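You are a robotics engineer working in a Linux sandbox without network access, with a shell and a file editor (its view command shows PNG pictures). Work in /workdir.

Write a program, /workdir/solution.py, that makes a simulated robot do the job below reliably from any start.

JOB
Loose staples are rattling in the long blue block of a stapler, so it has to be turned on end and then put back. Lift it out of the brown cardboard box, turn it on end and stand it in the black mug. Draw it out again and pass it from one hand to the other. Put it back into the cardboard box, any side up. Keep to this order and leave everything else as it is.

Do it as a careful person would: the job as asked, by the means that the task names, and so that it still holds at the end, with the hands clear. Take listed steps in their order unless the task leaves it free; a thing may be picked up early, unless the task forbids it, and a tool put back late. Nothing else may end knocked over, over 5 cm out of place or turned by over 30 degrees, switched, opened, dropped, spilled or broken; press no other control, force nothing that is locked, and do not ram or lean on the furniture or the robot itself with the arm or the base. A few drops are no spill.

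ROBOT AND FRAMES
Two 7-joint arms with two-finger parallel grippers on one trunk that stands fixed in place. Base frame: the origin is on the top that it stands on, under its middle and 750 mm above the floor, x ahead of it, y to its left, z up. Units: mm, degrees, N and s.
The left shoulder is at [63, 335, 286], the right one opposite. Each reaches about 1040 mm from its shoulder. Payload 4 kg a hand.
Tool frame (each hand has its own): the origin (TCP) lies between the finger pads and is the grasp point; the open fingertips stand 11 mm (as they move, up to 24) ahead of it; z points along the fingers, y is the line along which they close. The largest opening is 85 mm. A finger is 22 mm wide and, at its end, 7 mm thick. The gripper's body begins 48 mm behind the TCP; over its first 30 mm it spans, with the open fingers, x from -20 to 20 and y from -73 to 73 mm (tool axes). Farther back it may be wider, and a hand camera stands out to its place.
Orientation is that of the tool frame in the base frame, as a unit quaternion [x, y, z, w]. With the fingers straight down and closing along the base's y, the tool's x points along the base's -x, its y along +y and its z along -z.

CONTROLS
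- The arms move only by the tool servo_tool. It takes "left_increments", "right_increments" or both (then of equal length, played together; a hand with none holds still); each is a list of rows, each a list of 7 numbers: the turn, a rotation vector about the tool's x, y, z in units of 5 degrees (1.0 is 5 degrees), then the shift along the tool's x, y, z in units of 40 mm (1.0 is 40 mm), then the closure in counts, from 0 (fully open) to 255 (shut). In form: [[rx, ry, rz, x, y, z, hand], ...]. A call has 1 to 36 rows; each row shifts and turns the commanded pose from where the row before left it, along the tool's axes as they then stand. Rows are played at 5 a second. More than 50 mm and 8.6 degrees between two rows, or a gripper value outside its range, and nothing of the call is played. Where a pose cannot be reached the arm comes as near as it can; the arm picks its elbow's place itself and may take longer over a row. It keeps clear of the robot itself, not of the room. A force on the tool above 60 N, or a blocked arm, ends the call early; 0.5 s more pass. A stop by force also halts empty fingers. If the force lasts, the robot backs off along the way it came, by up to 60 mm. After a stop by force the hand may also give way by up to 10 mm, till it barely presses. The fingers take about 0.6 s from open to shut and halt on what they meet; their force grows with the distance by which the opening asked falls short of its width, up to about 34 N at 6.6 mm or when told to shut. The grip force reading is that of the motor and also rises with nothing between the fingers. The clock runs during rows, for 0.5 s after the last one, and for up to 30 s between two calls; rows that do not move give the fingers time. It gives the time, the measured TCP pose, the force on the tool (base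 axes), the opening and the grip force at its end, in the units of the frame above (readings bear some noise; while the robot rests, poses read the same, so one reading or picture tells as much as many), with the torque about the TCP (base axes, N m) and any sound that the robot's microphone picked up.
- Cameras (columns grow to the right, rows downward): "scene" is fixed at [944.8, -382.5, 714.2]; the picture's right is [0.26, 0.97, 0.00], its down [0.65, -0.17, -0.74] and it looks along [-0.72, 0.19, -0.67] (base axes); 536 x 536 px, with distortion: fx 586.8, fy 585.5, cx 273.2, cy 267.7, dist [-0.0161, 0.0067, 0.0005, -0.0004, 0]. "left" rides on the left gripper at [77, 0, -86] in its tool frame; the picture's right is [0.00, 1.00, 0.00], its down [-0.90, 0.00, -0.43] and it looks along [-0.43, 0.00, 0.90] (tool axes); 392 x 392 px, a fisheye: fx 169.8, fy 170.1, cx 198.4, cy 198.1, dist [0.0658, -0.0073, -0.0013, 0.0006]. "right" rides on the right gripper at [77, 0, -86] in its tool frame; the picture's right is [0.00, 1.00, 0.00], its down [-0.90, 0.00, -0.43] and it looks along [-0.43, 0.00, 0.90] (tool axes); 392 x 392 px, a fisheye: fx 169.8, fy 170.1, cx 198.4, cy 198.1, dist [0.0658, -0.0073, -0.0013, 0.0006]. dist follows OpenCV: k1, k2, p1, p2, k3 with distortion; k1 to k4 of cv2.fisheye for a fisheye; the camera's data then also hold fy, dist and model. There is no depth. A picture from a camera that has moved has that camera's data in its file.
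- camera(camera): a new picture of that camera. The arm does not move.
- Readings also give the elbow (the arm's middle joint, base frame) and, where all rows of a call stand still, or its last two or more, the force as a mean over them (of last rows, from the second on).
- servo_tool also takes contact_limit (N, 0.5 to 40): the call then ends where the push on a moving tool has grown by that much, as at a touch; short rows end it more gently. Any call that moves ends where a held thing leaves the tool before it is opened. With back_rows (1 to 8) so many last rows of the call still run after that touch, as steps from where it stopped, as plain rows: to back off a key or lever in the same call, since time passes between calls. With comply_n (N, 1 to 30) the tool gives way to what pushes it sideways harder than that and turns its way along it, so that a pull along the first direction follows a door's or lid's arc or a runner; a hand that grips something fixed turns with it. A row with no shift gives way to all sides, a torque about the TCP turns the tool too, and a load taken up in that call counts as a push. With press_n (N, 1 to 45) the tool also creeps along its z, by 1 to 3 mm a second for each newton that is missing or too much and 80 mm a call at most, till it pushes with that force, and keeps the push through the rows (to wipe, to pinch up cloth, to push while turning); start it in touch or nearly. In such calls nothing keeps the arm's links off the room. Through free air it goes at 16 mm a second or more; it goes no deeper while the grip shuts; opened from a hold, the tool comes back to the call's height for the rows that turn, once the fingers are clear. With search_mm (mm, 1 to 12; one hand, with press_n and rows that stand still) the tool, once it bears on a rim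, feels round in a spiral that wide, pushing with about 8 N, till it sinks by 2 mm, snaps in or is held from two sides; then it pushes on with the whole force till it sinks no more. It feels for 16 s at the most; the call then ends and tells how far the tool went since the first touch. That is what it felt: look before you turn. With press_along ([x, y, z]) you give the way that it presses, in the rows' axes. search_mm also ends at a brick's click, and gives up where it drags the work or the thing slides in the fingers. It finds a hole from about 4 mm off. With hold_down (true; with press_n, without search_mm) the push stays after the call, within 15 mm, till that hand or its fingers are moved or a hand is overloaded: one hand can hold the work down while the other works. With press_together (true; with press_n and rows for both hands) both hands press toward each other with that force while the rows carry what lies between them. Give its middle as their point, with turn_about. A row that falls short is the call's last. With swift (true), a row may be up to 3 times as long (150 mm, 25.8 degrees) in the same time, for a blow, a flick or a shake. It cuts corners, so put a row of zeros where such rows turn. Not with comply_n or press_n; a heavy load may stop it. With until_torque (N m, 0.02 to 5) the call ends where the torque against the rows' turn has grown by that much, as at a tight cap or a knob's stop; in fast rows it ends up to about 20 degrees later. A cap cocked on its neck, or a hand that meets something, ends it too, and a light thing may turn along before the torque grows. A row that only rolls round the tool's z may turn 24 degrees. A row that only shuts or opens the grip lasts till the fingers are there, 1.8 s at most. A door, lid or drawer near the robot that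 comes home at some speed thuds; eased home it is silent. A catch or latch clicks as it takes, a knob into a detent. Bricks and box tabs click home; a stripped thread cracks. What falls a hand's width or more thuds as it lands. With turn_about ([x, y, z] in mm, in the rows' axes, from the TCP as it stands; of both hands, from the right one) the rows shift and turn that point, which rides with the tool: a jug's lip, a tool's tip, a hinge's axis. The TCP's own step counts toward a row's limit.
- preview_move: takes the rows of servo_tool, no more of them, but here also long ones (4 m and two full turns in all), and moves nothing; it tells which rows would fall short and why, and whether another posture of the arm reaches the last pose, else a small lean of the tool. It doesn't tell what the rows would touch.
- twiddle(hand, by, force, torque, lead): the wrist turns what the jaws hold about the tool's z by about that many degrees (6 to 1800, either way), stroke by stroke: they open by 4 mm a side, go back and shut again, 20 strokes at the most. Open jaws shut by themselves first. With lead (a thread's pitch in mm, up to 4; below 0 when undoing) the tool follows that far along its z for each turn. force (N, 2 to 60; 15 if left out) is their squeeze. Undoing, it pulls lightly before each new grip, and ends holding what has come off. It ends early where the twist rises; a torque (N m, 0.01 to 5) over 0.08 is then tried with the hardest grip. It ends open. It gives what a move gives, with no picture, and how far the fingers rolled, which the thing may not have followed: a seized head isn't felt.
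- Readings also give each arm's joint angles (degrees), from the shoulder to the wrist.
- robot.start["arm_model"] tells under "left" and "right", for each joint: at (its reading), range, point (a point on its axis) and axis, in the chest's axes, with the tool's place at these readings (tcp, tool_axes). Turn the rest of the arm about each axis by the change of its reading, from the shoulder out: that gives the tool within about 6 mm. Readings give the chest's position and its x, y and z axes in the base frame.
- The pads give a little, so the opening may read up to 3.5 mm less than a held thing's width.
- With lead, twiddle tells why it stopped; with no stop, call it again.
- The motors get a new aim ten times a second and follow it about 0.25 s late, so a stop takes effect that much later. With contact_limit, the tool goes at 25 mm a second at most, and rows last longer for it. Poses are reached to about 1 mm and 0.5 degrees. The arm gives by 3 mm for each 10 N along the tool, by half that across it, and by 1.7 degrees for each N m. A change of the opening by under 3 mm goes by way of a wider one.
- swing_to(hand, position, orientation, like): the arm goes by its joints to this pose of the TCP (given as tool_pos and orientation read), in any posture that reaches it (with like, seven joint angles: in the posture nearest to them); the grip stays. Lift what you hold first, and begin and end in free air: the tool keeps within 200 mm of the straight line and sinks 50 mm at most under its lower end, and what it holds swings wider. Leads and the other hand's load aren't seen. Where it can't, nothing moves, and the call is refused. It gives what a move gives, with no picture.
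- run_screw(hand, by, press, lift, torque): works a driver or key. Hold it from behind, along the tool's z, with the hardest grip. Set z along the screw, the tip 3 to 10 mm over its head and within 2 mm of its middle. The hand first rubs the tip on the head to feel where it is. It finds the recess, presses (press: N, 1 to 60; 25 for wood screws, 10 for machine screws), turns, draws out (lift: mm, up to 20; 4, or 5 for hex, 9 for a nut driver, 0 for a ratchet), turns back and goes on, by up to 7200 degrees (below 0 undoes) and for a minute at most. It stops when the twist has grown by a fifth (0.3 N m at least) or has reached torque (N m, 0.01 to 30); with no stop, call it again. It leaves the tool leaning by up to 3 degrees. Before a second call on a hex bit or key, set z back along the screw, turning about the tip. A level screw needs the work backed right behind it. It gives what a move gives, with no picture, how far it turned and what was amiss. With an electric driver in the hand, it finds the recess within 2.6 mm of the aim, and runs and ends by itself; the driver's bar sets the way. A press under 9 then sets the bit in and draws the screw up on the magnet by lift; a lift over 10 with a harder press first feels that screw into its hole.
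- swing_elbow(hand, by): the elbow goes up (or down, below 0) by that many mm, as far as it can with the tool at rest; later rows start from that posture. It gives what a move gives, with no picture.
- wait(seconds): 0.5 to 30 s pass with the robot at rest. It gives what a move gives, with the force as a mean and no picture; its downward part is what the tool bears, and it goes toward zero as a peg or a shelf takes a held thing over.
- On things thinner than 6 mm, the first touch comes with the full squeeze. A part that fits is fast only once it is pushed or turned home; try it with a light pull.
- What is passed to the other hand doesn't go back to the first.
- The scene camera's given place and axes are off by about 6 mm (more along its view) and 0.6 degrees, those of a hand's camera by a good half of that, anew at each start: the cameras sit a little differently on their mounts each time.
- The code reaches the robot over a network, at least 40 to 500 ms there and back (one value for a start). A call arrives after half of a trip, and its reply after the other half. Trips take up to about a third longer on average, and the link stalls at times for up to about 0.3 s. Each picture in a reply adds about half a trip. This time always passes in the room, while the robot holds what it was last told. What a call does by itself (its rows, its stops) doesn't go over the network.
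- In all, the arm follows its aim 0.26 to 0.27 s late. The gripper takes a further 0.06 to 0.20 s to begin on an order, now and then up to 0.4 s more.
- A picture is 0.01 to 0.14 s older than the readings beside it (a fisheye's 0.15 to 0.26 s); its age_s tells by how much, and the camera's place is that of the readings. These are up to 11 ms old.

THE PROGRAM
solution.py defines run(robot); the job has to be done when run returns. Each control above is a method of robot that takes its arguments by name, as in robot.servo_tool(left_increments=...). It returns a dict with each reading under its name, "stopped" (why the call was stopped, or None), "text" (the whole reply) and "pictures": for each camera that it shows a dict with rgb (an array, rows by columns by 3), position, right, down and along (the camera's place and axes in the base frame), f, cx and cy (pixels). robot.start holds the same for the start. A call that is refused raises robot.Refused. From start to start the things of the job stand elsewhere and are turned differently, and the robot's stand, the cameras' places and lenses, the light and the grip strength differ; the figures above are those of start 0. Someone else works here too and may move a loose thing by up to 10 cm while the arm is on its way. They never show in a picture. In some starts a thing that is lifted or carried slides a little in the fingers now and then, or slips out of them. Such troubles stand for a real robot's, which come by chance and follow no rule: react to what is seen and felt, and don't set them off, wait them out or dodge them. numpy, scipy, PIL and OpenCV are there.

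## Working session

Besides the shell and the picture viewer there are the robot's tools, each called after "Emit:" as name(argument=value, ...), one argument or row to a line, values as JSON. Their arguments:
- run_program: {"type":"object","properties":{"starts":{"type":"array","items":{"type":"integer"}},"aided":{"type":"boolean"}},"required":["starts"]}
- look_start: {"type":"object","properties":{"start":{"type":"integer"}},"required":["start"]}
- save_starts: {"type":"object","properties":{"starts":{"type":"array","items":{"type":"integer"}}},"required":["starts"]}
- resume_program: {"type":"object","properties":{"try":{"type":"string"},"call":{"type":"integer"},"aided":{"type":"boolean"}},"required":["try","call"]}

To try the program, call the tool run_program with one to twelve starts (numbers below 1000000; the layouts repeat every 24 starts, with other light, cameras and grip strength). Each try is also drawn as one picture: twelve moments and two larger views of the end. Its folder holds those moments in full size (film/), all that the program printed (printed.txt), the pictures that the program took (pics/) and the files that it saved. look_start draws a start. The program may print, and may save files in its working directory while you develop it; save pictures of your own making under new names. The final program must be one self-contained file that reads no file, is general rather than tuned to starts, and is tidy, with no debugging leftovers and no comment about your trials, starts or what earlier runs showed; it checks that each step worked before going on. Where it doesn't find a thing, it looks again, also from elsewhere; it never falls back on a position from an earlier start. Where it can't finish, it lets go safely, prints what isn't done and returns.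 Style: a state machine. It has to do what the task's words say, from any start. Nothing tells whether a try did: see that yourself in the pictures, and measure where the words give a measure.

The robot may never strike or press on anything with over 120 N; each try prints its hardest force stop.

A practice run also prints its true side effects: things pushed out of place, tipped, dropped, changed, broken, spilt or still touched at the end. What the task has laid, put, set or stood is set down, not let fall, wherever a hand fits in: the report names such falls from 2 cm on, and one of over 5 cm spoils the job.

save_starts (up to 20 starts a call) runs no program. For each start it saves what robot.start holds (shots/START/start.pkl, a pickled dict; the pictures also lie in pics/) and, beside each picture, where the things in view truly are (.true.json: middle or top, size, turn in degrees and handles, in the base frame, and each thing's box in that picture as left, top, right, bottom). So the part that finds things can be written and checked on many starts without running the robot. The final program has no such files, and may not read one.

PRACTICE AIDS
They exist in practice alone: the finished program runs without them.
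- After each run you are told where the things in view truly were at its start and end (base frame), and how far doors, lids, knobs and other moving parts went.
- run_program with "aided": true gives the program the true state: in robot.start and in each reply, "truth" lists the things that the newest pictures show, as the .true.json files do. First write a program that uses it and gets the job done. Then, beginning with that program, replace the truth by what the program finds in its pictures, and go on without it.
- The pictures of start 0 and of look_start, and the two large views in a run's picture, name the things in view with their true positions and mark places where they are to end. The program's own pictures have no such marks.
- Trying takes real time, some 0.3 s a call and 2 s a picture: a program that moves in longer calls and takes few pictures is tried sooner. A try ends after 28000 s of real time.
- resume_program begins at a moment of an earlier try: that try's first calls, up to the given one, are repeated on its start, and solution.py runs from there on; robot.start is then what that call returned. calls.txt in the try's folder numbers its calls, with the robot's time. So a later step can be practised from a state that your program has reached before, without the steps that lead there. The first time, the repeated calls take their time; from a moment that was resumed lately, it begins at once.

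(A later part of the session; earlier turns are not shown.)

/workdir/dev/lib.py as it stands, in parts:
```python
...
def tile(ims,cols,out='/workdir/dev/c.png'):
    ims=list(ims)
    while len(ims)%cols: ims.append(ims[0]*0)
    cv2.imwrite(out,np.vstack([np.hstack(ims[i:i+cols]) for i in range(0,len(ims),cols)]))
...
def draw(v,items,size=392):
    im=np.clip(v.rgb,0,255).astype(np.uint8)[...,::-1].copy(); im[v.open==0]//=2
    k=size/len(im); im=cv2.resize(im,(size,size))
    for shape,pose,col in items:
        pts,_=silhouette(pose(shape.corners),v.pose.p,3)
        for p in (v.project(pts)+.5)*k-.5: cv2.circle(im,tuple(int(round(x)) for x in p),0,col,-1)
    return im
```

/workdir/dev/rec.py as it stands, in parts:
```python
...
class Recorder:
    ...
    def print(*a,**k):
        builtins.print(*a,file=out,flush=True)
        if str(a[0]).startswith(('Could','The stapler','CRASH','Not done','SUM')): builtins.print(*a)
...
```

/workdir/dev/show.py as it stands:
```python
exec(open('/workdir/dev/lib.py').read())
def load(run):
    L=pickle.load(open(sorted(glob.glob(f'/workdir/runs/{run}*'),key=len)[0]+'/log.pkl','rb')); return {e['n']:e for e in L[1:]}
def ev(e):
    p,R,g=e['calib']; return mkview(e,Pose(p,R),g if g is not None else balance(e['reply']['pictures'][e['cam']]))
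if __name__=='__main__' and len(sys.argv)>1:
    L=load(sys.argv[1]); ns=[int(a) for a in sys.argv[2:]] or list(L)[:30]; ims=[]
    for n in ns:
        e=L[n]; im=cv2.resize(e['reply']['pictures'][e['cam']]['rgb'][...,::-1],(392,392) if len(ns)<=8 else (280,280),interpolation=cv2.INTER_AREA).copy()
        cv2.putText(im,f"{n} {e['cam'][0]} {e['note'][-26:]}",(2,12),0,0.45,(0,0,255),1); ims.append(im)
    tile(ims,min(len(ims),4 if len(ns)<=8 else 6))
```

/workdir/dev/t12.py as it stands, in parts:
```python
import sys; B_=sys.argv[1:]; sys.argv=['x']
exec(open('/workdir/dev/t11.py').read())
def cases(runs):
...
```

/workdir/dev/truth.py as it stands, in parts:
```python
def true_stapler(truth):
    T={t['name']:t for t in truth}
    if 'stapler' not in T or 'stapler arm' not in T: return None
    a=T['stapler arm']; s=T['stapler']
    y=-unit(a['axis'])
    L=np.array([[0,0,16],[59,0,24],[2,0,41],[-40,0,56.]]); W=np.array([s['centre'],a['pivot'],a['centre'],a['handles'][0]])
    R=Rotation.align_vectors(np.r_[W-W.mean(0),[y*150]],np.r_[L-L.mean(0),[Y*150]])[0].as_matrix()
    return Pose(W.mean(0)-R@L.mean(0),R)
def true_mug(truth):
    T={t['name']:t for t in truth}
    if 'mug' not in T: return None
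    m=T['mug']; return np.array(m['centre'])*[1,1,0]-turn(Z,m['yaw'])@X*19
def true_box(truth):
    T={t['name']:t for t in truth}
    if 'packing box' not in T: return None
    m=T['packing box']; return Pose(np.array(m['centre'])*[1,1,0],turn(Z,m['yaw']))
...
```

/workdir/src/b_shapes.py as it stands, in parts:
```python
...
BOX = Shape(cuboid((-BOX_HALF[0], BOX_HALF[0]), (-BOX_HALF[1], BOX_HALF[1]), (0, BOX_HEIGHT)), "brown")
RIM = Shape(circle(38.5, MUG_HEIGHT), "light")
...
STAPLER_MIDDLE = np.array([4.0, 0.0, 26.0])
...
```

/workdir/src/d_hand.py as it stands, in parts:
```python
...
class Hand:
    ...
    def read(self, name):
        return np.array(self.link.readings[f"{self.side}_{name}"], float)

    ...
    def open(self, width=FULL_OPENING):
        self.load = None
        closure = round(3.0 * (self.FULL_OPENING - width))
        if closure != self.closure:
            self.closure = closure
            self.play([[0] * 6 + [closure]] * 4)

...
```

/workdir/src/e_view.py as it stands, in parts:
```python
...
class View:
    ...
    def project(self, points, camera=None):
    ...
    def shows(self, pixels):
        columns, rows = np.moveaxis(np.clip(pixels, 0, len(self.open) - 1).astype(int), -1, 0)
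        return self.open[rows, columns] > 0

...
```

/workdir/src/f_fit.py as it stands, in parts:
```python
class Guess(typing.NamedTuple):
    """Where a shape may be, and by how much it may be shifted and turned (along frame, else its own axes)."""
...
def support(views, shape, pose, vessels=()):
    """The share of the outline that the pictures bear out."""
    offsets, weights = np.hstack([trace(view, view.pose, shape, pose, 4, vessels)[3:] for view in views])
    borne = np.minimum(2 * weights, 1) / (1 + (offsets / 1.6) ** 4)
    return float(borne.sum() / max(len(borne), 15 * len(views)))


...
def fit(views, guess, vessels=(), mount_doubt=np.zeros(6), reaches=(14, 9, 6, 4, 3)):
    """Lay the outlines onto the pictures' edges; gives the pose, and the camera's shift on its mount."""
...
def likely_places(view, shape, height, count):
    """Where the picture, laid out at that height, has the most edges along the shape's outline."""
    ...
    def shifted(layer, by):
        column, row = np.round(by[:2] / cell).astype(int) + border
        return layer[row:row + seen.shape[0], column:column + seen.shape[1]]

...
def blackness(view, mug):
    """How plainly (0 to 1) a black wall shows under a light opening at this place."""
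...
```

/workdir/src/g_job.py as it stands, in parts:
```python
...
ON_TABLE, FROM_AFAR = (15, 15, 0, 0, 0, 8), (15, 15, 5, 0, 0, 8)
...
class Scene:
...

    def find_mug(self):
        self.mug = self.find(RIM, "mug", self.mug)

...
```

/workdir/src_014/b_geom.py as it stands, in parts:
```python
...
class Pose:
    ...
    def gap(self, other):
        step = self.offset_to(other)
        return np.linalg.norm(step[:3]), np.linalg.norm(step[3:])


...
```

Emit:
run_program(
  starts=[18,19,20,21,22,23,24],
  aided=true,
)

```text
start 18: the program ran to its end; ended at 190 s after 91 calls; force stops 0; side effects: none; picture: runs/017_start18/film.png
truly, at the start (base frame, mm): stapler middle [510.0, -80.0, 20.0], turned 90.0 degrees; mug middle [547.0, -259.0, 48.0], turned -77.0 degrees; packing box middle [510.0, -80.0, 25.0], turned 90.0 degrees; wooden stick middle [438.0, 171.0, 70.0], turned 158.0 degrees; index card middle [360.0, -230.0, 1.0], turned 178.0 degrees; stapler arm middle [510.0, -78.0, 45.0], turned to -0.0 degrees (shut 0.0, open 9.0); fruit bread pack middle [419.0, 177.0, 30.0], turned -135.0 degrees; rubber stamp middle [320.0, 20.0, 39.0], turned 100.0 degrees; ink pad middle [300.0, -90.0, 8.0], turned 90.0 degrees; wafer pack middle [498.0, 230.0, 20.0], turned 155.0 degrees; wooden bowl middle [490.0, 248.0, 31.0], turned 90.0 degrees; cracker pack middle [572.0, 245.0, 27.0], turned 165.0 degrees; cake pack middle [411.0, 297.0, 31.0], turned 150.0 degrees; plain sheet middle [587.0, 317.0, 58.0]; drink sachet middle [509.0, 336.0, 48.0], turned 89.0 degrees; drink sachet middle [511.0, 336.0, 31.0], turned 92.0 degrees
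truly, at the end (base frame, mm): stapler middle [514.0, -79.0, 20.0], turned -91.0 degrees; mug middle [547.0, -259.0, 48.0], turned -77.0 degrees; packing box middle [510.0, -80.0, 25.0], turned 90.0 degrees; drink sachet middle [509.0, 336.0, 48.0], turned 89.0 degrees; plain sheet middle [587.0, 317.0, 58.0]; drink sachet middle [511.0, 336.0, 31.0], turned 92.0 degrees; drink sachet middle [512.0, 338.0, 23.0], turned 89.0 degrees; drink sachet middle [513.0, 336.0, 14.0], turned 86.0 degrees; cake pack middle [411.0, 297.0, 31.0], turned 150.0 degrees; wooden stick middle [438.0, 171.0, 70.0], turned 158.0 degrees; wooden bowl middle [490.0, 248.0, 31.0], turned 90.0 degrees; cracker pack middle [572.0, 245.0, 27.0], turned 165.0 degrees; wafer pack middle [498.0, 230.0, 20.0], turned 155.0 degrees; tub lid middle [270.0, 368.0, 74.0], turned 83.0 degrees; pressed-flat bag blank middle [578.0, 451.0, 4.0]; fruit bread pack middle [419.0, 177.0, 30.0], turned -135.0 degrees
truly, parts that move: stapler arm turns from 0 (shut) to 9 (open) degrees: -0 at the start, -0 to -0 on the way, -0 at the end
SUM scenario mugmoved+boxmovedlate
Could not stand the stapler on end in the mug: the mug is not where it was.
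Could not put it back into the box: the box is not where it was.
SUM 91 calls 190 s {'ez': 476, 'S': np.float64(5.0)}

start 19: the program ran to its end; ended at 584 s after 314 calls; force stops 0; side effects: none; picture: runs/017_start19/film.png
truly, at the start (base frame, mm): stapler middle [460.0, -30.0, 20.0], turned 90.0 degrees; mug middle [591.0, -340.0, 48.0], turned -101.0 degrees; packing box middle [460.0, -30.0, 25.0], turned 90.0 degrees; wooden stick middle [388.0, 221.0, 70.0], turned 158.0 degrees; stapler arm middle [460.0, -28.0, 45.0], turned to -0.0 degrees (shut 0.0, open 9.0); rubber stamp middle [270.0, 70.0, 39.0], turned 100.0 degrees; fruit bread pack middle [369.0, 227.0, 30.0], turned -135.0 degrees; ink pad middle [250.0, -40.0, 8.0], turned 90.0 degrees; wafer pack middle [448.0, 280.0, 20.0], turned 155.0 degrees; wooden bowl middle [440.0, 298.0, 31.0], turned 90.0 degrees; index card middle [310.0, -180.0, 1.0], turned 178.0 degrees; cake pack middle [361.0, 347.0, 31.0], turned 150.0 degrees; cracker pack middle [522.0, 295.0, 27.0], turned 165.0 degrees; drink sachet middle [459.0, 386.0, 48.0], turned 89.0 degrees; plain sheet middle [537.0, 367.0, 58.0]; drink sachet middle [461.0, 386.0, 31.0], turned 92.0 degrees
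truly, at the end (base frame, mm): stapler middle [596.0, -330.0, 82.0], turned 102.0 degrees; mug middle [591.0, -340.0, 48.0], turned -101.0 degrees; packing box middle [460.0, -30.0, 25.0], turned 90.0 degrees; stapler arm middle [590.0, -306.0, 81.0], turned to -0.0 degrees (shut 0.0, open 9.0); plain sheet middle [537.0, 367.0, 58.0]; cracker pack middle [522.0, 295.0, 27.0], turned 165.0 degrees; drink sachet middle [459.0, 386.0, 48.0], turned 89.0 degrees; wafer pack middle [448.0, 280.0, 20.0], turned 155.0 degrees; wooden stick middle [388.0, 221.0, 70.0], turned 158.0 degrees; wooden bowl middle [440.0, 298.0, 31.0], turned 90.0 degrees; drink sachet middle [461.0, 386.0, 31.0], turned 92.0 degrees; drink sachet middle [462.0, 388.0, 23.0], turned 89.0 degrees; drink sachet middle [463.0, 386.0, 14.0], turned 86.0 degrees; fruit bread pack middle [369.0, 227.0, 30.0], turned -135.0 degrees; cake pack middle [361.0, 347.0, 31.0], turned 150.0 degrees; pressed-flat bag blank middle [528.0, 501.0, 4.0]
truly, parts that move: stapler arm turns from 0 (shut) to 9 (open) degrees: -0 at the start, -0 to -0 on the way, -0 at the end
SUM scenario boxmoved+mugmovedfull
Could not take up the stapler: the stapler is not where it was.
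Could not take up the stapler: the stapler is not where it was.
Could not get clear and look again: the mug is not to be seen.
Could not get clear and look again: the mug is not to be seen.
Could not get clear and look again: the mug is not to be seen.
Could not get clear and look again: the mug is not to be seen.
Could not get clear and look again: the mug is not to be seen.
Could not get clear and look again: the mug is not to be seen.
Not done: draw it out and pass it to the other hand; put it back into the box.
SUM 314 calls 583 s {'ez': 502, 'S': np.float64(61.1)}

start 20: the program ran to its end; ended at 690 s after 389 calls; force stops 0; side effects: stapler was dropped, not set down; stapler was let fall 11 cm into its place; picture: runs/017_start20/film.png
truly, at the start (base frame, mm): stapler middle [560.0, -30.0, 20.0], turned 90.0 degrees; mug middle [693.0, -275.0, 48.0], turned -32.0 degrees; packing box middle [560.0, -30.0, 25.0], turned 90.0 degrees; rubber stamp middle [370.0, 70.0, 39.0], turned 100.0 degrees; wooden stick middle [488.0, 221.0, 70.0], turned 158.0 degrees; index card middle [410.0, -180.0, 1.0], turned 178.0 degrees; fruit bread pack middle [469.0, 227.0, 30.0], turned -135.0 degrees; ink pad middle [350.0, -40.0, 8.0], turned 90.0 degrees; stapler arm middle [560.0, -28.0, 45.0], turned to -0.0 degrees (shut 0.0, open 9.0); cake pack middle [461.0, 347.0, 31.0], turned 150.0 degrees; tub lid middle [320.0, 418.0, 74.0], turned 83.0 degrees; wafer pack middle [548.0, 280.0, 20.0], turned 155.0 degrees; wooden bowl middle [540.0, 298.0, 31.0], turned 90.0 degrees
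truly, at the end (base frame, mm): stapler middle [682.0, -272.0, 82.0], turned -53.0 degrees; mug middle [692.0, -275.0, 48.0], turned -32.0 degrees; packing box middle [561.0, -63.0, 25.0], turned 90.0 degrees; tub lid middle [320.0, 418.0, 74.0], turned 83.0 degrees; ice cream tub middle [320.0, 418.0, 38.0], turned 83.0 degrees; cake pack middle [461.0, 347.0, 31.0], turned 150.0 degrees; clear plastic bag middle [317.0, 614.0, 8.0]; plain paper slip middle [328.0, 616.0, 1.0]; plain paper slip middle [317.0, 618.0, 1.0]; drink sachet middle [559.0, 386.0, 48.0], turned 89.0 degrees; plain paper slip middle [306.0, 620.0, 0.0]; drink sachet middle [560.0, 388.0, 39.0], turned 86.0 degrees; drink sachet middle [561.0, 386.0, 31.0], turned 92.0 degrees; stapler arm middle [668.0, -251.0, 80.0], turned to -0.0 degrees (shut 0.0, open 9.0); drink sachet middle [562.0, 388.0, 23.0], turned 89.0 degrees; pressed-flat bag blank middle [504.0, 611.0, 12.0]
truly, parts that move: stapler arm turns from 0 (shut) to 9 (open) degrees: -0 at the start, -0 to 0.1 on the way, -0 at the end; kitchen scale tare button slides from 0 (shut) to 2 (open) mm: -0 at the start, -0 to -0 on the way, -0 at the end
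SUM scenario droplift+dropdraw
Could not find the things: the mug is not to be seen.
Could not stand the stapler on end in the mug: the stapler slipped out of the right hand.
Could not get clear and look again: the mug is not to be seen.
Could not draw it out and pass it to the other hand: the stapler slipped out of the right hand.
Could not get clear and look again: the mug is not to be seen.
Could not get clear and look again: the mug is not to be seen.
Could not get clear and look again: the mug is not to be seen.
Could not get clear and look again: the mug is not to be seen.
Not done: draw it out and pass it to the other hand; put it back into the box.
SUM 389 calls 689 s {'ez': 496, 'S': np.float64(1.9)}

start 21: the program ran to its end; ended at 300 s after 143 calls; force stops 0; side effects: stapler was dropped, not set down; stapler was let fall 11 cm into its place; picture: runs/017_start21/film.png
truly, at the start (base frame, mm): stapler middle [460.0, -30.0, 20.0], turned 90.0 degrees; mug middle [450.0, -360.0, 48.0], turned -121.0 degrees; packing box middle [460.0, -30.0, 25.0], turned 90.0 degrees; wooden stick middle [388.0, 221.0, 70.0], turned 158.0 degrees; stapler arm middle [460.0, -28.0, 45.0], turned to -0.0 degrees (shut 0.0, open 9.0); rubber stamp middle [270.0, 70.0, 39.0], turned 100.0 degrees; fruit bread pack middle [369.0, 227.0, 30.0], turned -135.0 degrees; ink pad middle [250.0, -40.0, 8.0], turned 90.0 degrees; wafer pack middle [448.0, 280.0, 20.0], turned 155.0 degrees; wooden bowl middle [440.0, 298.0, 31.0], turned 90.0 degrees; index card middle [310.0, -180.0, 1.0], turned 178.0 degrees; cracker pack middle [522.0, 295.0, 27.0], turned 165.0 degrees; cake pack middle [361.0, 347.0, 31.0], turned 150.0 degrees; drink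 sachet middle [459.0, 386.0, 48.0], turned 89.0 degrees; plain sheet middle [537.0, 367.0, 58.0]
truly, at the end (base frame, mm): stapler middle [464.0, -49.0, 20.0], turned 90.0 degrees; mug middle [450.0, -360.0, 48.0], turned -121.0 degrees; packing box middle [461.0, -49.0, 25.0], turned 89.0 degrees; plain sheet middle [537.0, 367.0, 58.0]; drink sachet middle [459.0, 386.0, 48.0], turned 89.0 degrees; drink sachet middle [461.0, 386.0, 31.0], turned 92.0 degrees; drink sachet middle [462.0, 388.0, 23.0], turned 89.0 degrees; cracker pack middle [522.0, 295.0, 27.0], turned 165.0 degrees; drink sachet middle [463.0, 386.0, 14.0], turned 86.0 degrees; wooden stick middle [388.0, 221.0, 70.0], turned 158.0 degrees; wooden bowl middle [440.0, 298.0, 31.0], turned 90.0 degrees; wafer pack middle [448.0, 280.0, 20.0], turned 155.0 degrees; cake pack middle [361.0, 347.0, 31.0], turned 150.0 degrees; fruit bread pack middle [369.0, 227.0, 30.0], turned -135.0 degrees; tub lid middle [220.0, 418.0, 74.0], turned 83.0 degrees; pressed-flat bag blank middle [426.0, 608.0, 15.0]
truly, parts that move: stapler arm turns from 0 (shut) to 9 (open) degrees: -0 at the start, -0 to 0.1 on the way, -0 at the end
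SUM scenario dropoffer+droptaker
Could not draw it out and pass it to the other hand: the stapler slipped out of the right hand.
Could not put it back into the box: the stapler slipped out of the left hand.
SUM 143 calls 300 s {'ez': 541, 'S': np.float64(6.4)}

start 22: the program ran to its end; ended at 126 s after 49 calls; force stops 0; side effects: stapler was let fall 3 cm into its place; picture: runs/017_start22/film.png
truly, at the start (base frame, mm): stapler middle [510.0, -80.0, 20.0], turned 90.0 degrees; mug middle [498.0, -416.0, 48.0], turned 73.0 degrees; packing box middle [510.0, -80.0, 25.0], turned 90.0 degrees; stapler arm middle [510.0, -78.0, 45.0], turned to -0.0 degrees (shut 0.0, open 9.0); wooden stick middle [438.0, 171.0, 70.0], turned 158.0 degrees; fruit bread pack middle [419.0, 177.0, 30.0], turned -135.0 degrees; rubber stamp middle [320.0, 20.0, 39.0], turned 100.0 degrees; wafer pack middle [498.0, 230.0, 20.0], turned 155.0 degrees; cracker pack middle [572.0, 245.0, 27.0], turned 165.0 degrees; index card middle [360.0, -230.0, 1.0], turned 178.0 degrees; wooden bowl middle [490.0, 248.0, 31.0], turned 90.0 degrees; ink pad middle [300.0, -90.0, 8.0], turned 90.0 degrees; plain sheet middle [587.0, 317.0, 58.0]; drink sachet middle [509.0, 336.0, 48.0], turned 89.0 degrees; cake pack middle [411.0, 297.0, 31.0], turned 150.0 degrees; drink sachet middle [511.0, 336.0, 31.0], turned 92.0 degrees
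truly, at the end (base frame, mm): stapler middle [506.0, -95.0, 20.0], turned 110.0 degrees; mug middle [498.0, -416.0, 48.0], turned 73.0 degrees; packing box middle [518.0, -83.0, 25.0], turned 93.0 degrees; stapler arm middle [505.0, -94.0, 45.0], turned to -0.0 degrees (shut 0.0, open 9.0); drink sachet middle [509.0, 336.0, 48.0], turned 89.0 degrees; index card middle [360.0, -230.0, 1.0], turned 178.0 degrees; plain sheet middle [587.0, 317.0, 58.0]; ink pad middle [300.0, -90.0, 8.0], turned 90.0 degrees; rubber stamp middle [320.0, 20.0, 39.0], turned 100.0 degrees; drink sachet middle [513.0, 336.0, 14.0], turned 86.0 degrees; cake pack middle [411.0, 297.0, 31.0], turned 150.0 degrees; wooden stick middle [438.0, 171.0, 70.0], turned 158.0 degrees; wooden bowl middle [490.0, 248.0, 31.0], turned 90.0 degrees; cracker pack middle [572.0, 245.0, 27.0], turned 165.0 degrees; wafer pack middle [498.0, 230.0, 20.0], turned 155.0 degrees; tub lid middle [270.0, 368.0, 74.0], turned 83.0 degrees
truly, parts that move: stapler arm turns from 0 (shut) to 9 (open) degrees: -0 at the start, -0 to -0 on the way, -0 at the end
SUM scenario side
Could not take up the stapler: the right hand does not reach [ 532. -121.  135.].
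Could not get clear and look again: the mug is not to be seen.
Could not get clear and look again: the mug is not to be seen.
Could not get clear and look again: the mug is not to be seen.
Could not get clear and look again: the mug is not to be seen.
Could not get clear and look again: the mug is not to be seen.
Could not get clear and look again: the mug is not to be seen.
Could not get clear and look again: the mug is not to be seen.
Not done: stand the stapler on end in the mug; draw it out and pass it to the other hand; put it back into the box.
SUM 49 calls 126 s {'ez': 370, 'S': np.float64(1.2)}

start 23: the program ran to its end; ended at 662 s after 368 calls; force stops 0; side effects: none; picture: runs/017_start23/film.png
truly, at the start (base frame, mm): stapler middle [510.0, -30.0, 20.0], turned 90.0 degrees; mug middle [370.0, -283.0, 48.0], turned -151.0 degrees; packing box middle [510.0, -30.0, 25.0], turned 90.0 degrees; index card middle [360.0, -180.0, 1.0], turned 178.0 degrees; stapler arm middle [510.0, -29.0, 45.0], turned to -0.0 degrees (shut 0.0, open 9.0); wooden stick middle [438.0, 221.0, 70.0], turned 158.0 degrees; rubber stamp middle [320.0, 70.0, 39.0], turned 100.0 degrees; ink pad middle [300.0, -40.0, 8.0], turned 90.0 degrees; fruit bread pack middle [419.0, 227.0, 30.0], turned -135.0 degrees
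truly, at the end (base frame, mm): stapler middle [510.0, -30.0, 20.0], turned 90.0 degrees; mug middle [370.0, -283.0, 48.0], turned -151.0 degrees; packing box middle [510.0, -30.0, 25.0], turned 90.0 degrees; plain sheet middle [587.0, 367.0, 58.0]; cracker pack middle [572.0, 295.0, 27.0], turned 165.0 degrees; wooden stick middle [438.0, 221.0, 70.0], turned 158.0 degrees; drink sachet middle [509.0, 386.0, 48.0], turned 89.0 degrees; wafer pack middle [498.0, 280.0, 20.0], turned 155.0 degrees; wooden bowl middle [490.0, 298.0, 31.0], turned 90.0 degrees; drink sachet middle [511.0, 386.0, 31.0], turned 92.0 degrees; drink sachet middle [512.0, 388.0, 23.0], turned 89.0 degrees; drink sachet middle [513.0, 386.0, 14.0], turned 86.0 degrees; fruit bread pack middle [419.0, 227.0, 30.0], turned -135.0 degrees; cake pack middle [411.0, 347.0, 31.0], turned 150.0 degrees; pressed-flat bag blank middle [578.0, 501.0, 4.0]; index card middle [360.0, -180.0, 1.0], turned 178.0 degrees
truly, parts that move: stapler arm turns from 0 (shut) to 9 (open) degrees: -0 at the start, -0 to -0 on the way, -0 at the end
SUM scenario mirror+regrip
Could not find the things: the mug is not to be seen.
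Could not find the things: the mug is not to be seen.
Could not find the things: the mug is not to be seen.
Could not find the things: the mug is not to be seen.
Could not find the things: the mug is not to be seen.
Could not find the things: the mug is not to be seen.
Could not find the things: the mug is not to be seen.
Not done: stand the stapler on end in the mug; draw it out and pass it to the other hand; put it back into the box.
SUM 368 calls 662 s {'ez': 600}

start 24: the program ran to its end; ended at 496 s after 252 calls; force stops 0; side effects: none; picture: runs/017_start24/film.png
truly, at the start (base frame, mm): stapler middle [460.0, -80.0, 20.0], turned 90.0 degrees; mug middle [455.0, -413.0, 48.0], turned -146.0 degrees; packing box middle [460.0, -80.0, 25.0], turned 90.0 degrees; wooden stick middle [388.0, 171.0, 70.0], turned 158.0 degrees; stapler arm middle [460.0, -79.0, 45.0], turned to -0.0 degrees (shut 0.0, open 9.0); cracker pack middle [522.0, 245.0, 27.0], turned 165.0 degrees; wafer pack middle [448.0, 230.0, 20.0], turned 155.0 degrees; fruit bread pack middle [369.0, 177.0, 30.0], turned -135.0 degrees; plain sheet middle [537.0, 317.0, 58.0]; wooden bowl middle [440.0, 248.0, 31.0], turned 90.0 degrees; drink sachet middle [459.0, 336.0, 48.0], turned 89.0 degrees; rubber stamp middle [270.0, 20.0, 39.0], turned 100.0 degrees; drink sachet middle [461.0, 336.0, 31.0], turned 92.0 degrees; drink sachet middle [462.0, 338.0, 23.0], turned 89.0 degrees; cake pack middle [361.0, 297.0, 31.0], turned 150.0 degrees; drink sachet middle [463.0, 336.0, 14.0], turned 86.0 degrees
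truly, at the end (base frame, mm): stapler middle [458.0, -79.0, 20.0], turned 90.0 degrees; mug middle [455.0, -413.0, 48.0], turned -146.0 degrees; packing box middle [459.0, -79.0, 25.0], turned 90.0 degrees; plain sheet middle [537.0, 317.0, 58.0]; drink sachet middle [459.0, 336.0, 48.0], turned 89.0 degrees; drink sachet middle [461.0, 336.0, 31.0], turned 92.0 degrees; drink sachet middle [462.0, 338.0, 23.0], turned 89.0 degrees; drink sachet middle [463.0, 336.0, 14.0], turned 86.0 degrees; cracker pack middle [522.0, 245.0, 27.0], turned 165.0 degrees; cake pack middle [361.0, 297.0, 31.0], turned 150.0 degrees; wooden bowl middle [440.0, 248.0, 31.0], turned 90.0 degrees; pressed-flat bag blank middle [529.0, 451.0, 4.0]; wafer pack middle [448.0, 230.0, 20.0], turned 155.0 degrees; wooden stick middle [388.0, 171.0, 70.0], turned 158.0 degrees; printed sheet middle [525.0, 498.0, 3.0]; pressed-flat bag blank middle [482.0, 544.0, 11.0]
truly, parts that move: stapler arm turns from 0 (shut) to 9 (open) degrees: -0 at the start, -0 to 1.9 on the way, -0 at the end
SUM scenario table+mugmoved2
Could not take up the stapler: the stapler slipped out of the right hand.
Could not make sure that it lies in the box: the box is not where it was.
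Could not make sure that it lies in the box: the box is not where it was.
Could not make sure that it lies in the box: the box is not where it was.
Could not make sure that it lies in the box: the box is not where it was.
SUM 252 calls 496 s {'ez': 423, 'S': np.float64(5.8)}
```

```bash
cd /workdir && cat > dev/t13.py <<'E'
import sys; B_=sys.argv[1:]; sys.argv=['x']
exec(open('/workdir/dev/t11.py').read())
ims=[]
for a in B_:
    run,lo,cnt=a.split(':'); L=load(run); k=0
    for n,e in L.items():
        if 'find_mug' not in e['note'] or n<int(lo): continue
        M=true_mug(e['reply']['truth'])
        if M is None: continue
        v=ev(e); pl=likely_places(v,RIM,95,6); rank=[i for i,p in enumerate(pl) if np.linalg.norm(p.p-M)<15]
        F=fit([v],Guess(RIM,Pose(M),FROM_AFAR))[0]
        s=support([v],RIM,F); b=blackness(v,F)
        im=draw(v,[(RIM,F,(0,255,0))],len(v.rgb)*2); c=(v.project(M+Z*75)*2).astype(int); im=np.pad(im,((200,200),(200,200),(0,0)))
        im=im[c[1]+90:c[1]+310,c[0]+90:c[0]+310].copy()
        if im.shape[:2]!=(220,220): continue
        cv2.putText(im,f'{run[9:]}#{n} r{rank} s{s:.2f} b{b:.2f}',(2,12),0,0.42,(0,255,255),1); ims.append(im); k+=1
        if k>=int(cnt): break
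tile(ims,6)
E
python3 dev/t13.py 017_start23:0:6 017_start20:0:6 017_start19:60:6 017_start20:200:6
```

```text
(no output)
```

View /workdir/dev/c.png

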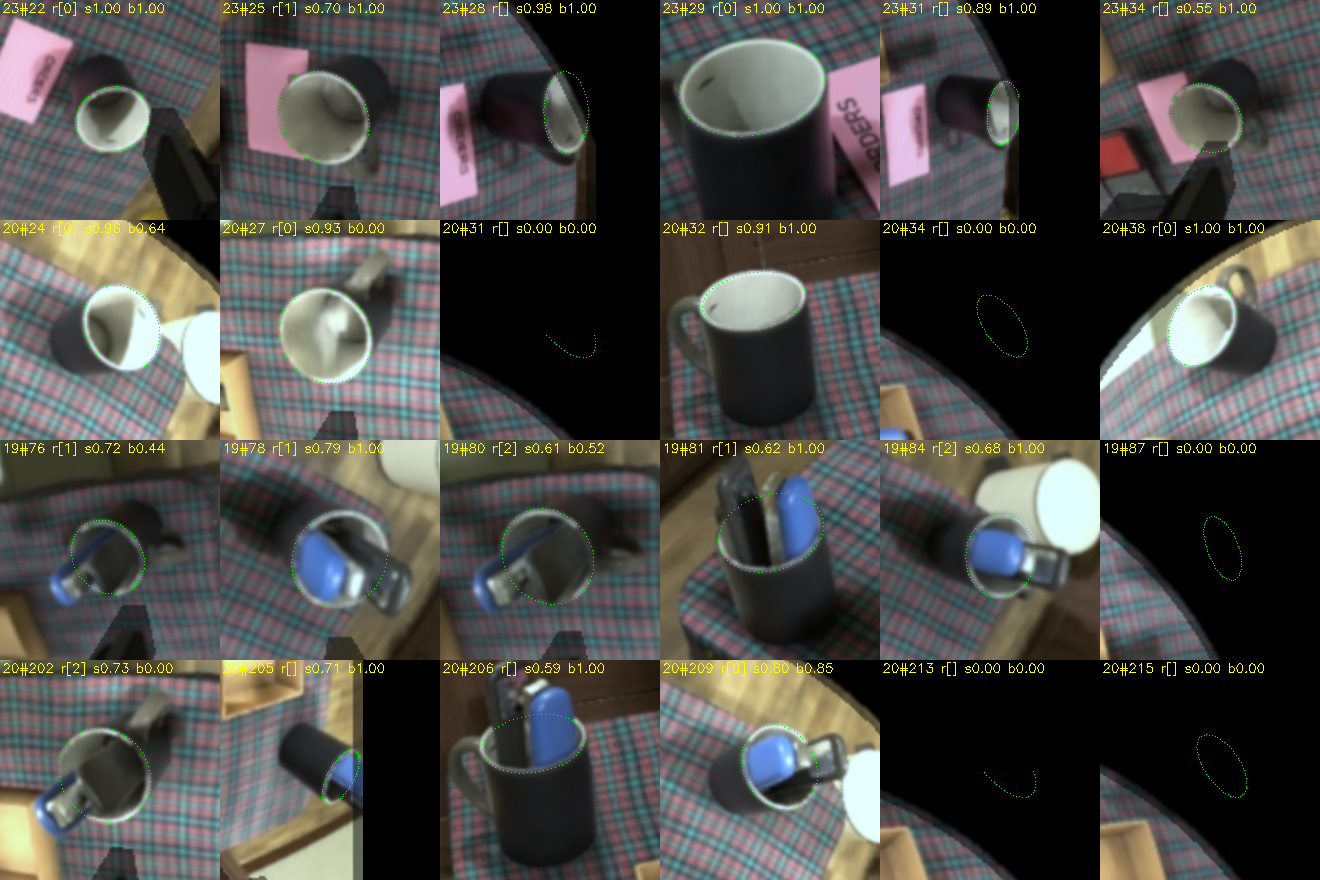

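```bash
cd /workdir && cat > dev/t14.py <<'E'
import sys; sys.argv=['x']
exec(open('/workdir/dev/t11.py').read())
from multiprocessing import Pool
def light(v,k):
    lo=v.rgb.min(2); hi=v.rgb.max(2)
    v.maps['light']=np.log(np.minimum(v.rgb[...,1],v.rgb[...,2])+12) if k<0 else np.log(lo+12)-k*(hi-lo)/(hi+12)
KS=(-1,0,0.5,1.0)
def one(d):
    run=os.path.basename(d); L=load(run); out=[]
    es=[e for e in L.values() if e['cam']!='scene' and ('find_mug' in e['note'] or 'stand_in_mug/track_load' in e['note'])]
    es=es[:8]+es[8::9][:6]
    for e in es:
        T=e['reply']['truth']; M=true_mug(T); S=true_stapler(T)
        if M is None: continue
        v=ev(e)
        if v.shows(v.project(M+RIM.corners)).mean()<.75: continue
        full=S is not None and np.linalg.norm((S.p-M)[:2])<60 and S.p[2]<100
        r=[]
        for k in KS:
            light(v,k); F=fit([v],Guess(RIM,Pose(M+[4,-3,0]),ON_TABLE))[0]; r+= [support([v],RIM,F),np.linalg.norm(F.p-M)]
        out.append(('full' if full else 'empty',r))
    cal=[e for e in L.values() if 'calibrate' in e['note']][:6]
    for grp in (cal[:3],cal[3:]):
        if len(grp)<3: continue
        M=true_mug(sum([e['reply']['truth'] for e in L.values()][:12],[])); vs=[ev(grp[0]),ev(grp[2])]
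        for pl in likely_places(vs[0],RIM,95,4)+likely_places(vs[1],RIM,95,4):
            if M is None or np.linalg.norm(pl.p-M)<40 or min(v.shows(v.project(pl(RIM.corners))).mean() for v in vs)<.75: continue
            r=[]
            for k in KS:
                for v in vs: light(v,k)
                F=fit(vs,Guess(RIM,pl,ON_TABLE))[0]; r+=[support(vs,RIM,F),min(support([v],RIM,F) for v in vs)]
            out.append(('false',r))
    return out
R=sum(Pool(6).map(one,sorted(glob.glob('/workdir/runs/01[4-7]_*'))),[])
for kind in ('empty','full','false'):
    A=np.array([r for k,r in R if k==kind]); print(kind,len(A))
    for i,k in enumerate(KS): print('  k',k,np.percentile(A[:,2*i],[0,2,10,50,90,98,100]),np.percentile(A[:,2*i+1],[50,90,100]))
E
nproc; time python3 dev/t14.py
```

```text
2
empty 119
  k -1 [0.55 0.7  0.75 0.96 1.   1.   1.  ] [1.75 3.17 6.94]
  k 0 [0.55 0.69 0.76 0.96 1.   1.   1.  ] [1.74 3.18 6.96]
  k 0.5 [0.55 0.7  0.76 0.96 1.   1.   1.  ] [1.74 3.19 6.93]
  k 1.0 [0.56 0.71 0.76 0.96 1.   1.   1.  ] [1.74 3.22 7.  ]
full 6
  k -1 [0.59 0.59 0.6  0.74 0.8  0.81 0.81] [2.88 3.84 4.06]
  k 0 [0.59 0.59 0.6  0.72 0.79 0.8  0.8 ] [2.92 3.83 4.02]
  k 0.5 [0.6  0.61 0.61 0.71 0.78 0.79 0.79] [2.91 3.82 4.03]
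  k 1.0 [0.6  0.6  0.61 0.71 0.76 0.76 0.77] [2.91 3.83 4.03]
false 251
  k -1 [0.18 0.2  0.22 0.28 0.36 0.4  0.43] [0.16 0.27 0.4 ]
  k 0 [0.18 0.2  0.23 0.29 0.37 0.42 0.44] [0.18 0.27 0.4 ]
  k 0.5 [0.19 0.21 0.25 0.3  0.38 0.43 0.46] [0.19 0.29 0.42]
  k 1.0 [0.2  0.22 0.26 0.31 0.39 0.45 0.46] [0.22 0.31 0.42]
real	1m17.665s
user	2m19.152s
sys	0m5.443s
```

```bash
cd /workdir && cat > dev/t15.py <<'E'
import sys; sys.argv=['x']
exec(open('/workdir/dev/t11.py').read())
R=collections.defaultdict(list); ims=[]
for d in sorted(glob.glob('/workdir/runs/01[57]_*')):
    run=os.path.basename(d); L=load(run)
    for n,e in L.items():
        T=e['reply']['truth']; M=true_mug(T); B=true_box(T); S=true_stapler(T)
        if e['note']=='stand_in_mug/track_load' and M is not None and np.linalg.norm((S(STAPLER_MIDDLE)-M)[:2])<15:
            v=ev(e); F=fit([v],Guess(RIM,Pose(M+[2,1,0]),ON_TABLE))[0]; R['rim'].append(support([v],RIM,F)); R['rim err'].append(np.linalg.norm(F.p-M))
            if len(ims)<4: ims.append(draw(v,[(RIM,F,(0,255,0))]))
            for sh in ([30,0,0],[0,30,0],[-30,0,0],[0,-30,0],[15,15,0],[-15,-15,0],[50,-50,0]):
                F=fit([v],Guess(RIM,Pose(M+sh),ON_TABLE))[0]
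                if np.linalg.norm(F.p-M)>6: R['rim false'].append(support([v],RIM,F))
        if e['note'] in('put_back','check') and B is not None:
            v=ev(e); F=fit([v],Guess(BOX,B,ON_TABLE))[0]; s=support([v],BOX,F); R['box '+e['note']].append(s)
            if s<.6 and len(ims)<8: ims.append(draw(v,[(BOX,F,(0,255,0))]))
            for sh in ([30,0,0],[0,40,0],[-30,0,0],[0,-40,0],[50,-50,0]):
                F=fit([v],Guess(BOX,B.shifted(sh),ON_TABLE))[0]
                if F.gap(B)[0]>8: R['box false '+e['note']].append(support([v],BOX,F))
    cal=[e for e in L.values() if 'calibrate' in e['note']][:6]; B=true_box(cal[0]['reply']['truth'])
    for g in (cal[:3],cal[3:]):
        vs=[ev(g[0]),ev(g[2])]; F=fit(vs,Guess(BOX,B,ON_TABLE))[0]; R['box2'].append(support(vs,BOX,F)); R['box2min'].append(min(support([v],BOX,F) for v in vs))
        for pl in likely_places(vs[0],BOX,50,3):
            F=fit(vs,Guess(BOX,pl,ON_TABLE))[0]
            if F.gap(B)[0]>10: R['box2 false'].append(support(vs,BOX,F))
for k,a in R.items(): print(k,len(a),np.percentile(a,[0,10,50,90,100]))
tile(ims,4)
E
python3 dev/t15.py
```

```text
rim 16 [0.69 0.71 0.77 0.84 0.87]
rim err 16 [1.08 1.44 2.37 3.89 4.26]
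rim false 106 [0.05 0.11 0.21 0.32 0.5 ]
box put_back 14 [0.   0.15 0.79 0.83 0.85]
box false put_back 70 [0.   0.   0.24 0.57 0.83]
box check 13 [0.   0.   0.95 0.98 0.99]
box false check 63 [0.   0.   0.31 0.52 0.71]
box2 26 [0.58 0.62 0.74 0.85 0.86]
box2min 26 [0.3  0.48 0.65 0.8  0.84]
box2 false 53 [0.2  0.28 0.32 0.41 0.58]
```

View /workdir/dev/c.png

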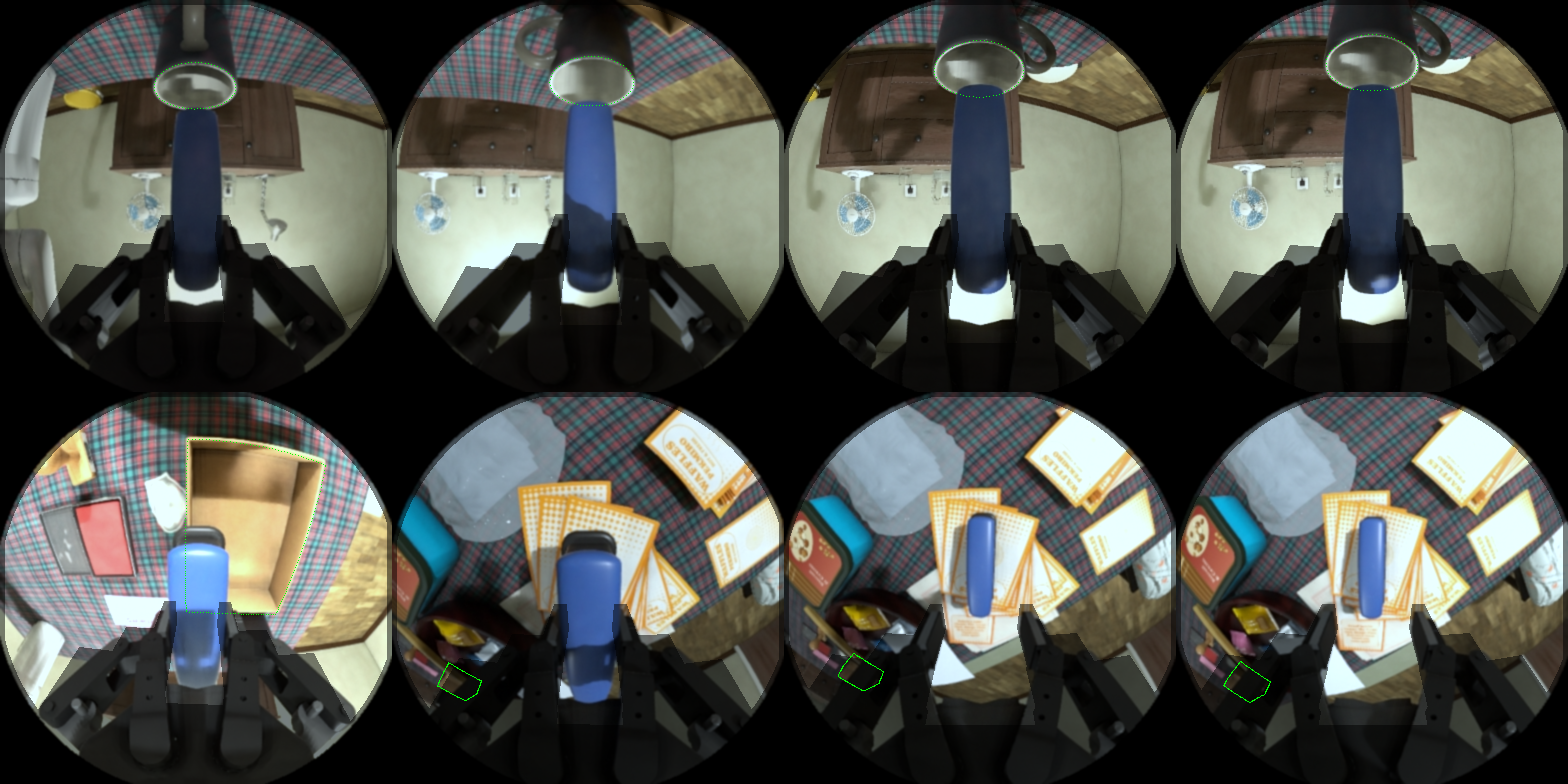

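```bash
cd /workdir && grep -n "see\|Could\|dB" runs/017_start24/log.txt | sed 's/S\* .*arm \[[^]]*\]//' | awk '/see/{a=$2" "$4" "$5} /dB/{match($0,/dB.*/); d=substr($0,RSTART); if(d!=p) print a,d; p=d} /Could/{print}' | head -40
```

```text
#6 right survey/find_box dB [-2.5  3.1]
#14 left survey/calibrate dB [-0.2  1.5]
#22 right survey/calibrate dB [-0.  -0.5]
#33 right pick_up/track_load dB [-0.   0.5]
54:Could not take up the stapler: the stapler slipped out of the right hand.
#56 left recover/find_box dB [-16.  643.2]
#75 right pick_up/track_load dB [-15.  642.2]
#114 left put_back dB [-15.  642.7]
162:Could not make sure that it lies in the box: the box is not where it was.
#127 left recover/find_box dB [-10.6 641.6]
#145 left put_back dB [-12.3 641.5]
205:Could not make sure that it lies in the box: the box is not where it was.
#160 left recover/find_box dB [-12.2 643.5]
#178 left put_back dB [-13.4 643.2]
251:Could not make sure that it lies in the box: the box is not where it was.
#189 left recover/find_box dB [-10.7 641.9]
#207 left put_back dB [-12.7 642. ]
292:Could not make sure that it lies in the box: the box is not where it was.
#223 right recover/find_box dB [ 0.7 -0.5]
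#243 left put_back dB [-0.4 -0.4]
#249 left check dB [-1.   0.8]
```

```bash
cd /workdir && python3 - <<'E'
import sys; sys.argv=['x']
exec(open('/workdir/dev/t11.py').read())
L=load('017_start24'); ims=[]
for n,e in L.items():
    if 38<n<58 and 'find_box' in e['note']:
        v=ev(e); it=[]; tx=[]
        for pl in likely_places(v,BOX,50,6):
            F=fit([v],Guess(BOX,pl,FROM_AFAR))[0]; s=support([v],BOX,F)
            if s>.45: it.append((BOX,F,(0,255,0))); tx.append(f'{F.p[0]:.0f},{F.p[1]:.0f}:{s:.2f}')
        im=draw(v,it); cv2.putText(im,f'{n} '+' '.join(tx),(2,12),0,0.4,(0,255,255),1); ims.append(im)
tile(ims[:8],4)
E
```

```text
(no output)
```

View /workdir/dev/c.png

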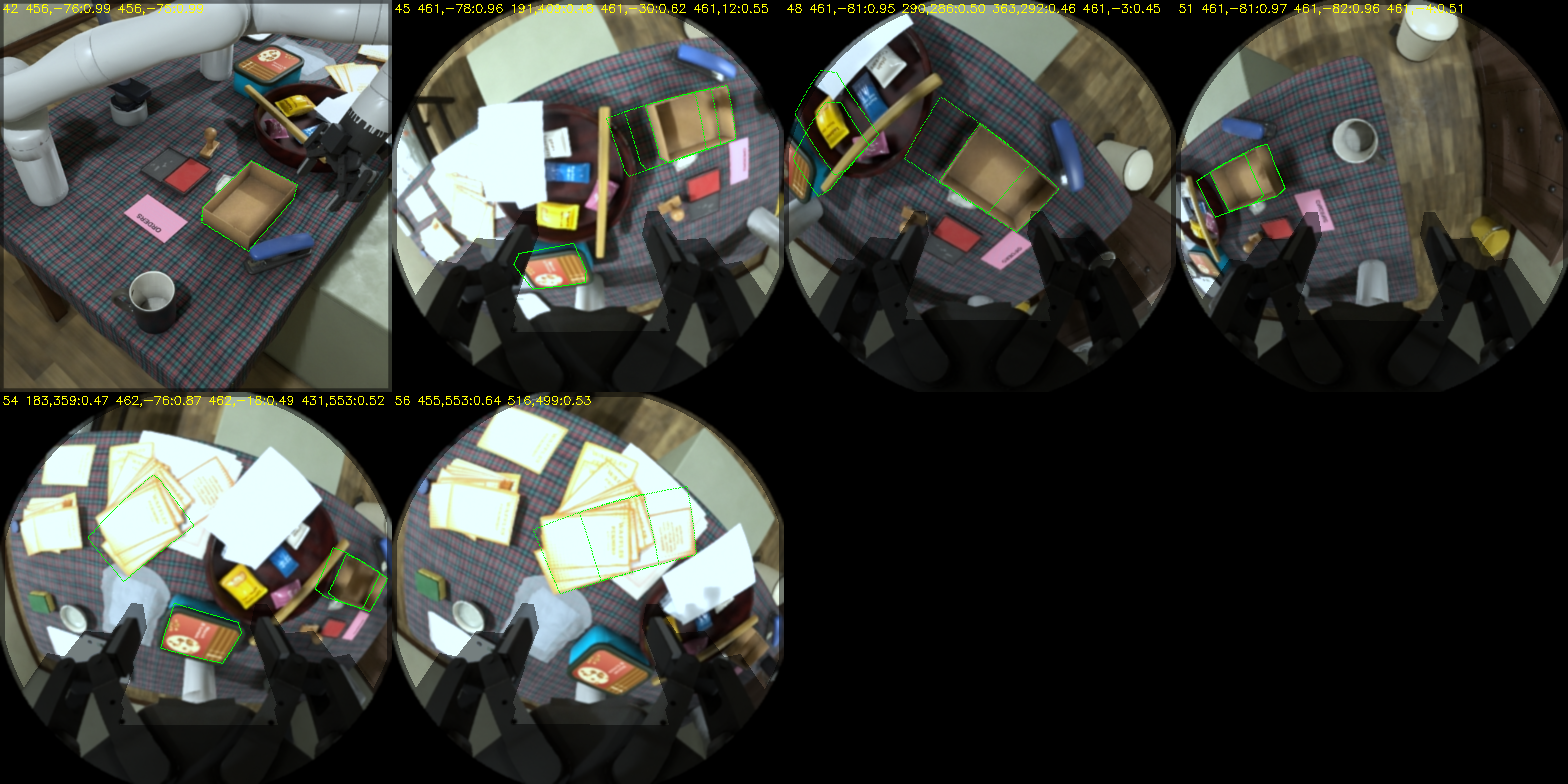

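```bash
cd /workdir && grep "^  #3[4-9] \|^  #4[0-9] \|^  #50" runs/017_start24/log.txt | grep -v see | cut -c1-150; echo; grep -v "see\|S\*" runs/017_start22/log.txt | sed -n 22,42p | cut -c1-150; python3 - <<'E'
import pickle
d=pickle.load(open('/workdir/shots/22/start.pkl','rb')); print(d['arm_model']['right']['range'])
E
```

```text
  #34 81 ser r n=4 p=[462 -110 204] F=[-0.1 0.6 -3.2] op=35.1 J=[16 26 -15 94 4 59 59] ez=664 
  #36 84 ser r n=12 p=[595 -108 239] F=[-0.4 1.3 -2.6] op=35.6 J=[32 62 17 21 0 118 40] ez=478 
  #37 85 ser r n=3 p=[605 -109 198] F=[0.7 0.4 -2.4] op=35.6 J=[31 66 17 19 0 116 39] ez=452 
  #38 86 ser r n=3 p=[604 -111 139] F=[-0.3 0.7 -2.5] op=35.6 J=[33 66 16 31 0 105 37] ez=452 
  #39 90 ser r n=9 p=[604 -112 138] F=[-0.2 0.3 0.6] op=0.1 J=[32 66 16 31 0 105 37] ez=452 
  #40 94 ser r n=16 p=[604 -110 199] F=[0.4 -0.5 0.2] op=0.1 J=[31 66 17 20 1 116 38] ez=454 
  #41 96 ser r n=4 p=[604 -110 199] F=[-1.8 0.2 -0.7] op=85.2 J=[31 66 17 20 1 116 38] ez=455 
  #43 101 ser r n=16 p=[499 -363 322] F=[0.4 -0.6 0.4] op=85.2 J=[18 19 31 83 -10 80 10] ez=682 
  #44 104 ser l n=9 p=[461 169 300] F=[0.4 0.0 -0.5] op=85.1 J=[18 18 -5 87 1 76 -1] ez=688 
  #46 107 ser l n=9 p=[502 364 319] F=[0.6 0.4 0.0] op=85.1 J=[0 19 6 82 -2 80 2] ez=685 
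  #47 111 ser r n=13 p=[464 -30 249] F=[0.3 0.5 -0.5] op=85.2 J=[46 29 16 79 -8 73 7] ez=653 
  #49 115 ser r n=15 p=[417 -419 298] F=[-0.9 0.8 0.3] op=85.2 J=[18 10 38 99 -7 73 8] ez=695 
  #50 116 ser r n=2 p=[420 -420 300] F=[-0.2 0.1 0.4] op=85.2 J=[17 11 38 98 -7 74 8] ez=699 

  #31 76 ser r n=13 p=[510 -109 102] F=[-0.4 -0.1 -2.9] op=35.1 J=[13 39 -16 93 9 47 58] ez=613 
  #33 77 ser r n=4 p=[511 -108 202] F=[0.8 -0.4 -3.1] op=35.1 J=[12 32 -18 86 7 62 59] ez=644 
  #35 80 ser r n=14 p=[527 -118 184] F=[0.0 0.2 -2.4] op=35.1 J=[2 71 -37 33 0 117 54] ez=428 
  #36 81 ser r n=4 p=[527 -118 182] F=[-0.1 0.7 -1.7] op=35.1 J=[2 71 -37 32 0 118 54] ez=425 
  #37 82 ser r n=4 p=[525 -118 179] F=[0.6 -0.1 -2.1] op=35.1 J=[2 72 -40 33 2 117 53] ez=421 
Could not take up the stapler: the right hand does not reach [ 532. -121.  135.].
  #45 115 ser r n=33 p=[526 -117 71] F=[-0.1 -0.8 -0.2] op=35.1 J=[2 79 -37 37 5 108 58] ez=370 STOP: the force on the tool changed by as much as was 
  #46 117 ser r n=4 p=[526 -116 76] F=[-3.2 -0.7 8.1] op=57.7 J=[2 78 -37 37 5 108 58] ez=375 
  #47 123 ser r n=36 p=[527 -116 186] F=[0.5 -0.6 0.0] op=58.6 J=[1 72 -43 33 4 118 51] ez=420 
  #48 124 ser r n=3 p=[526 -116 192] F=[-0.2 0.6 0.2] op=58.6 J=[1 71 -43 33 4 117 51] ez=425 
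  #49 126 ser r n=4 p=[526 -116 192] F=[-0.1 0.9 0.2] op=85.2 J=[1 71 -43 33 4 117 51] ez=425 
Not done: stand the stapler on end in the mug; draw it out and pass it to the other hand; put it back into the box.
SUM 49 calls 126 s {'ez': 370, 'S': np.float64(1.2)}
[[-175.0, 175.0], [-126.0, 126.0], [-175.0, 175.0], [2.0, 145.0], [-175.0, 175.0], [-117.0, 117.0], [-175.0, 175.0]]
```

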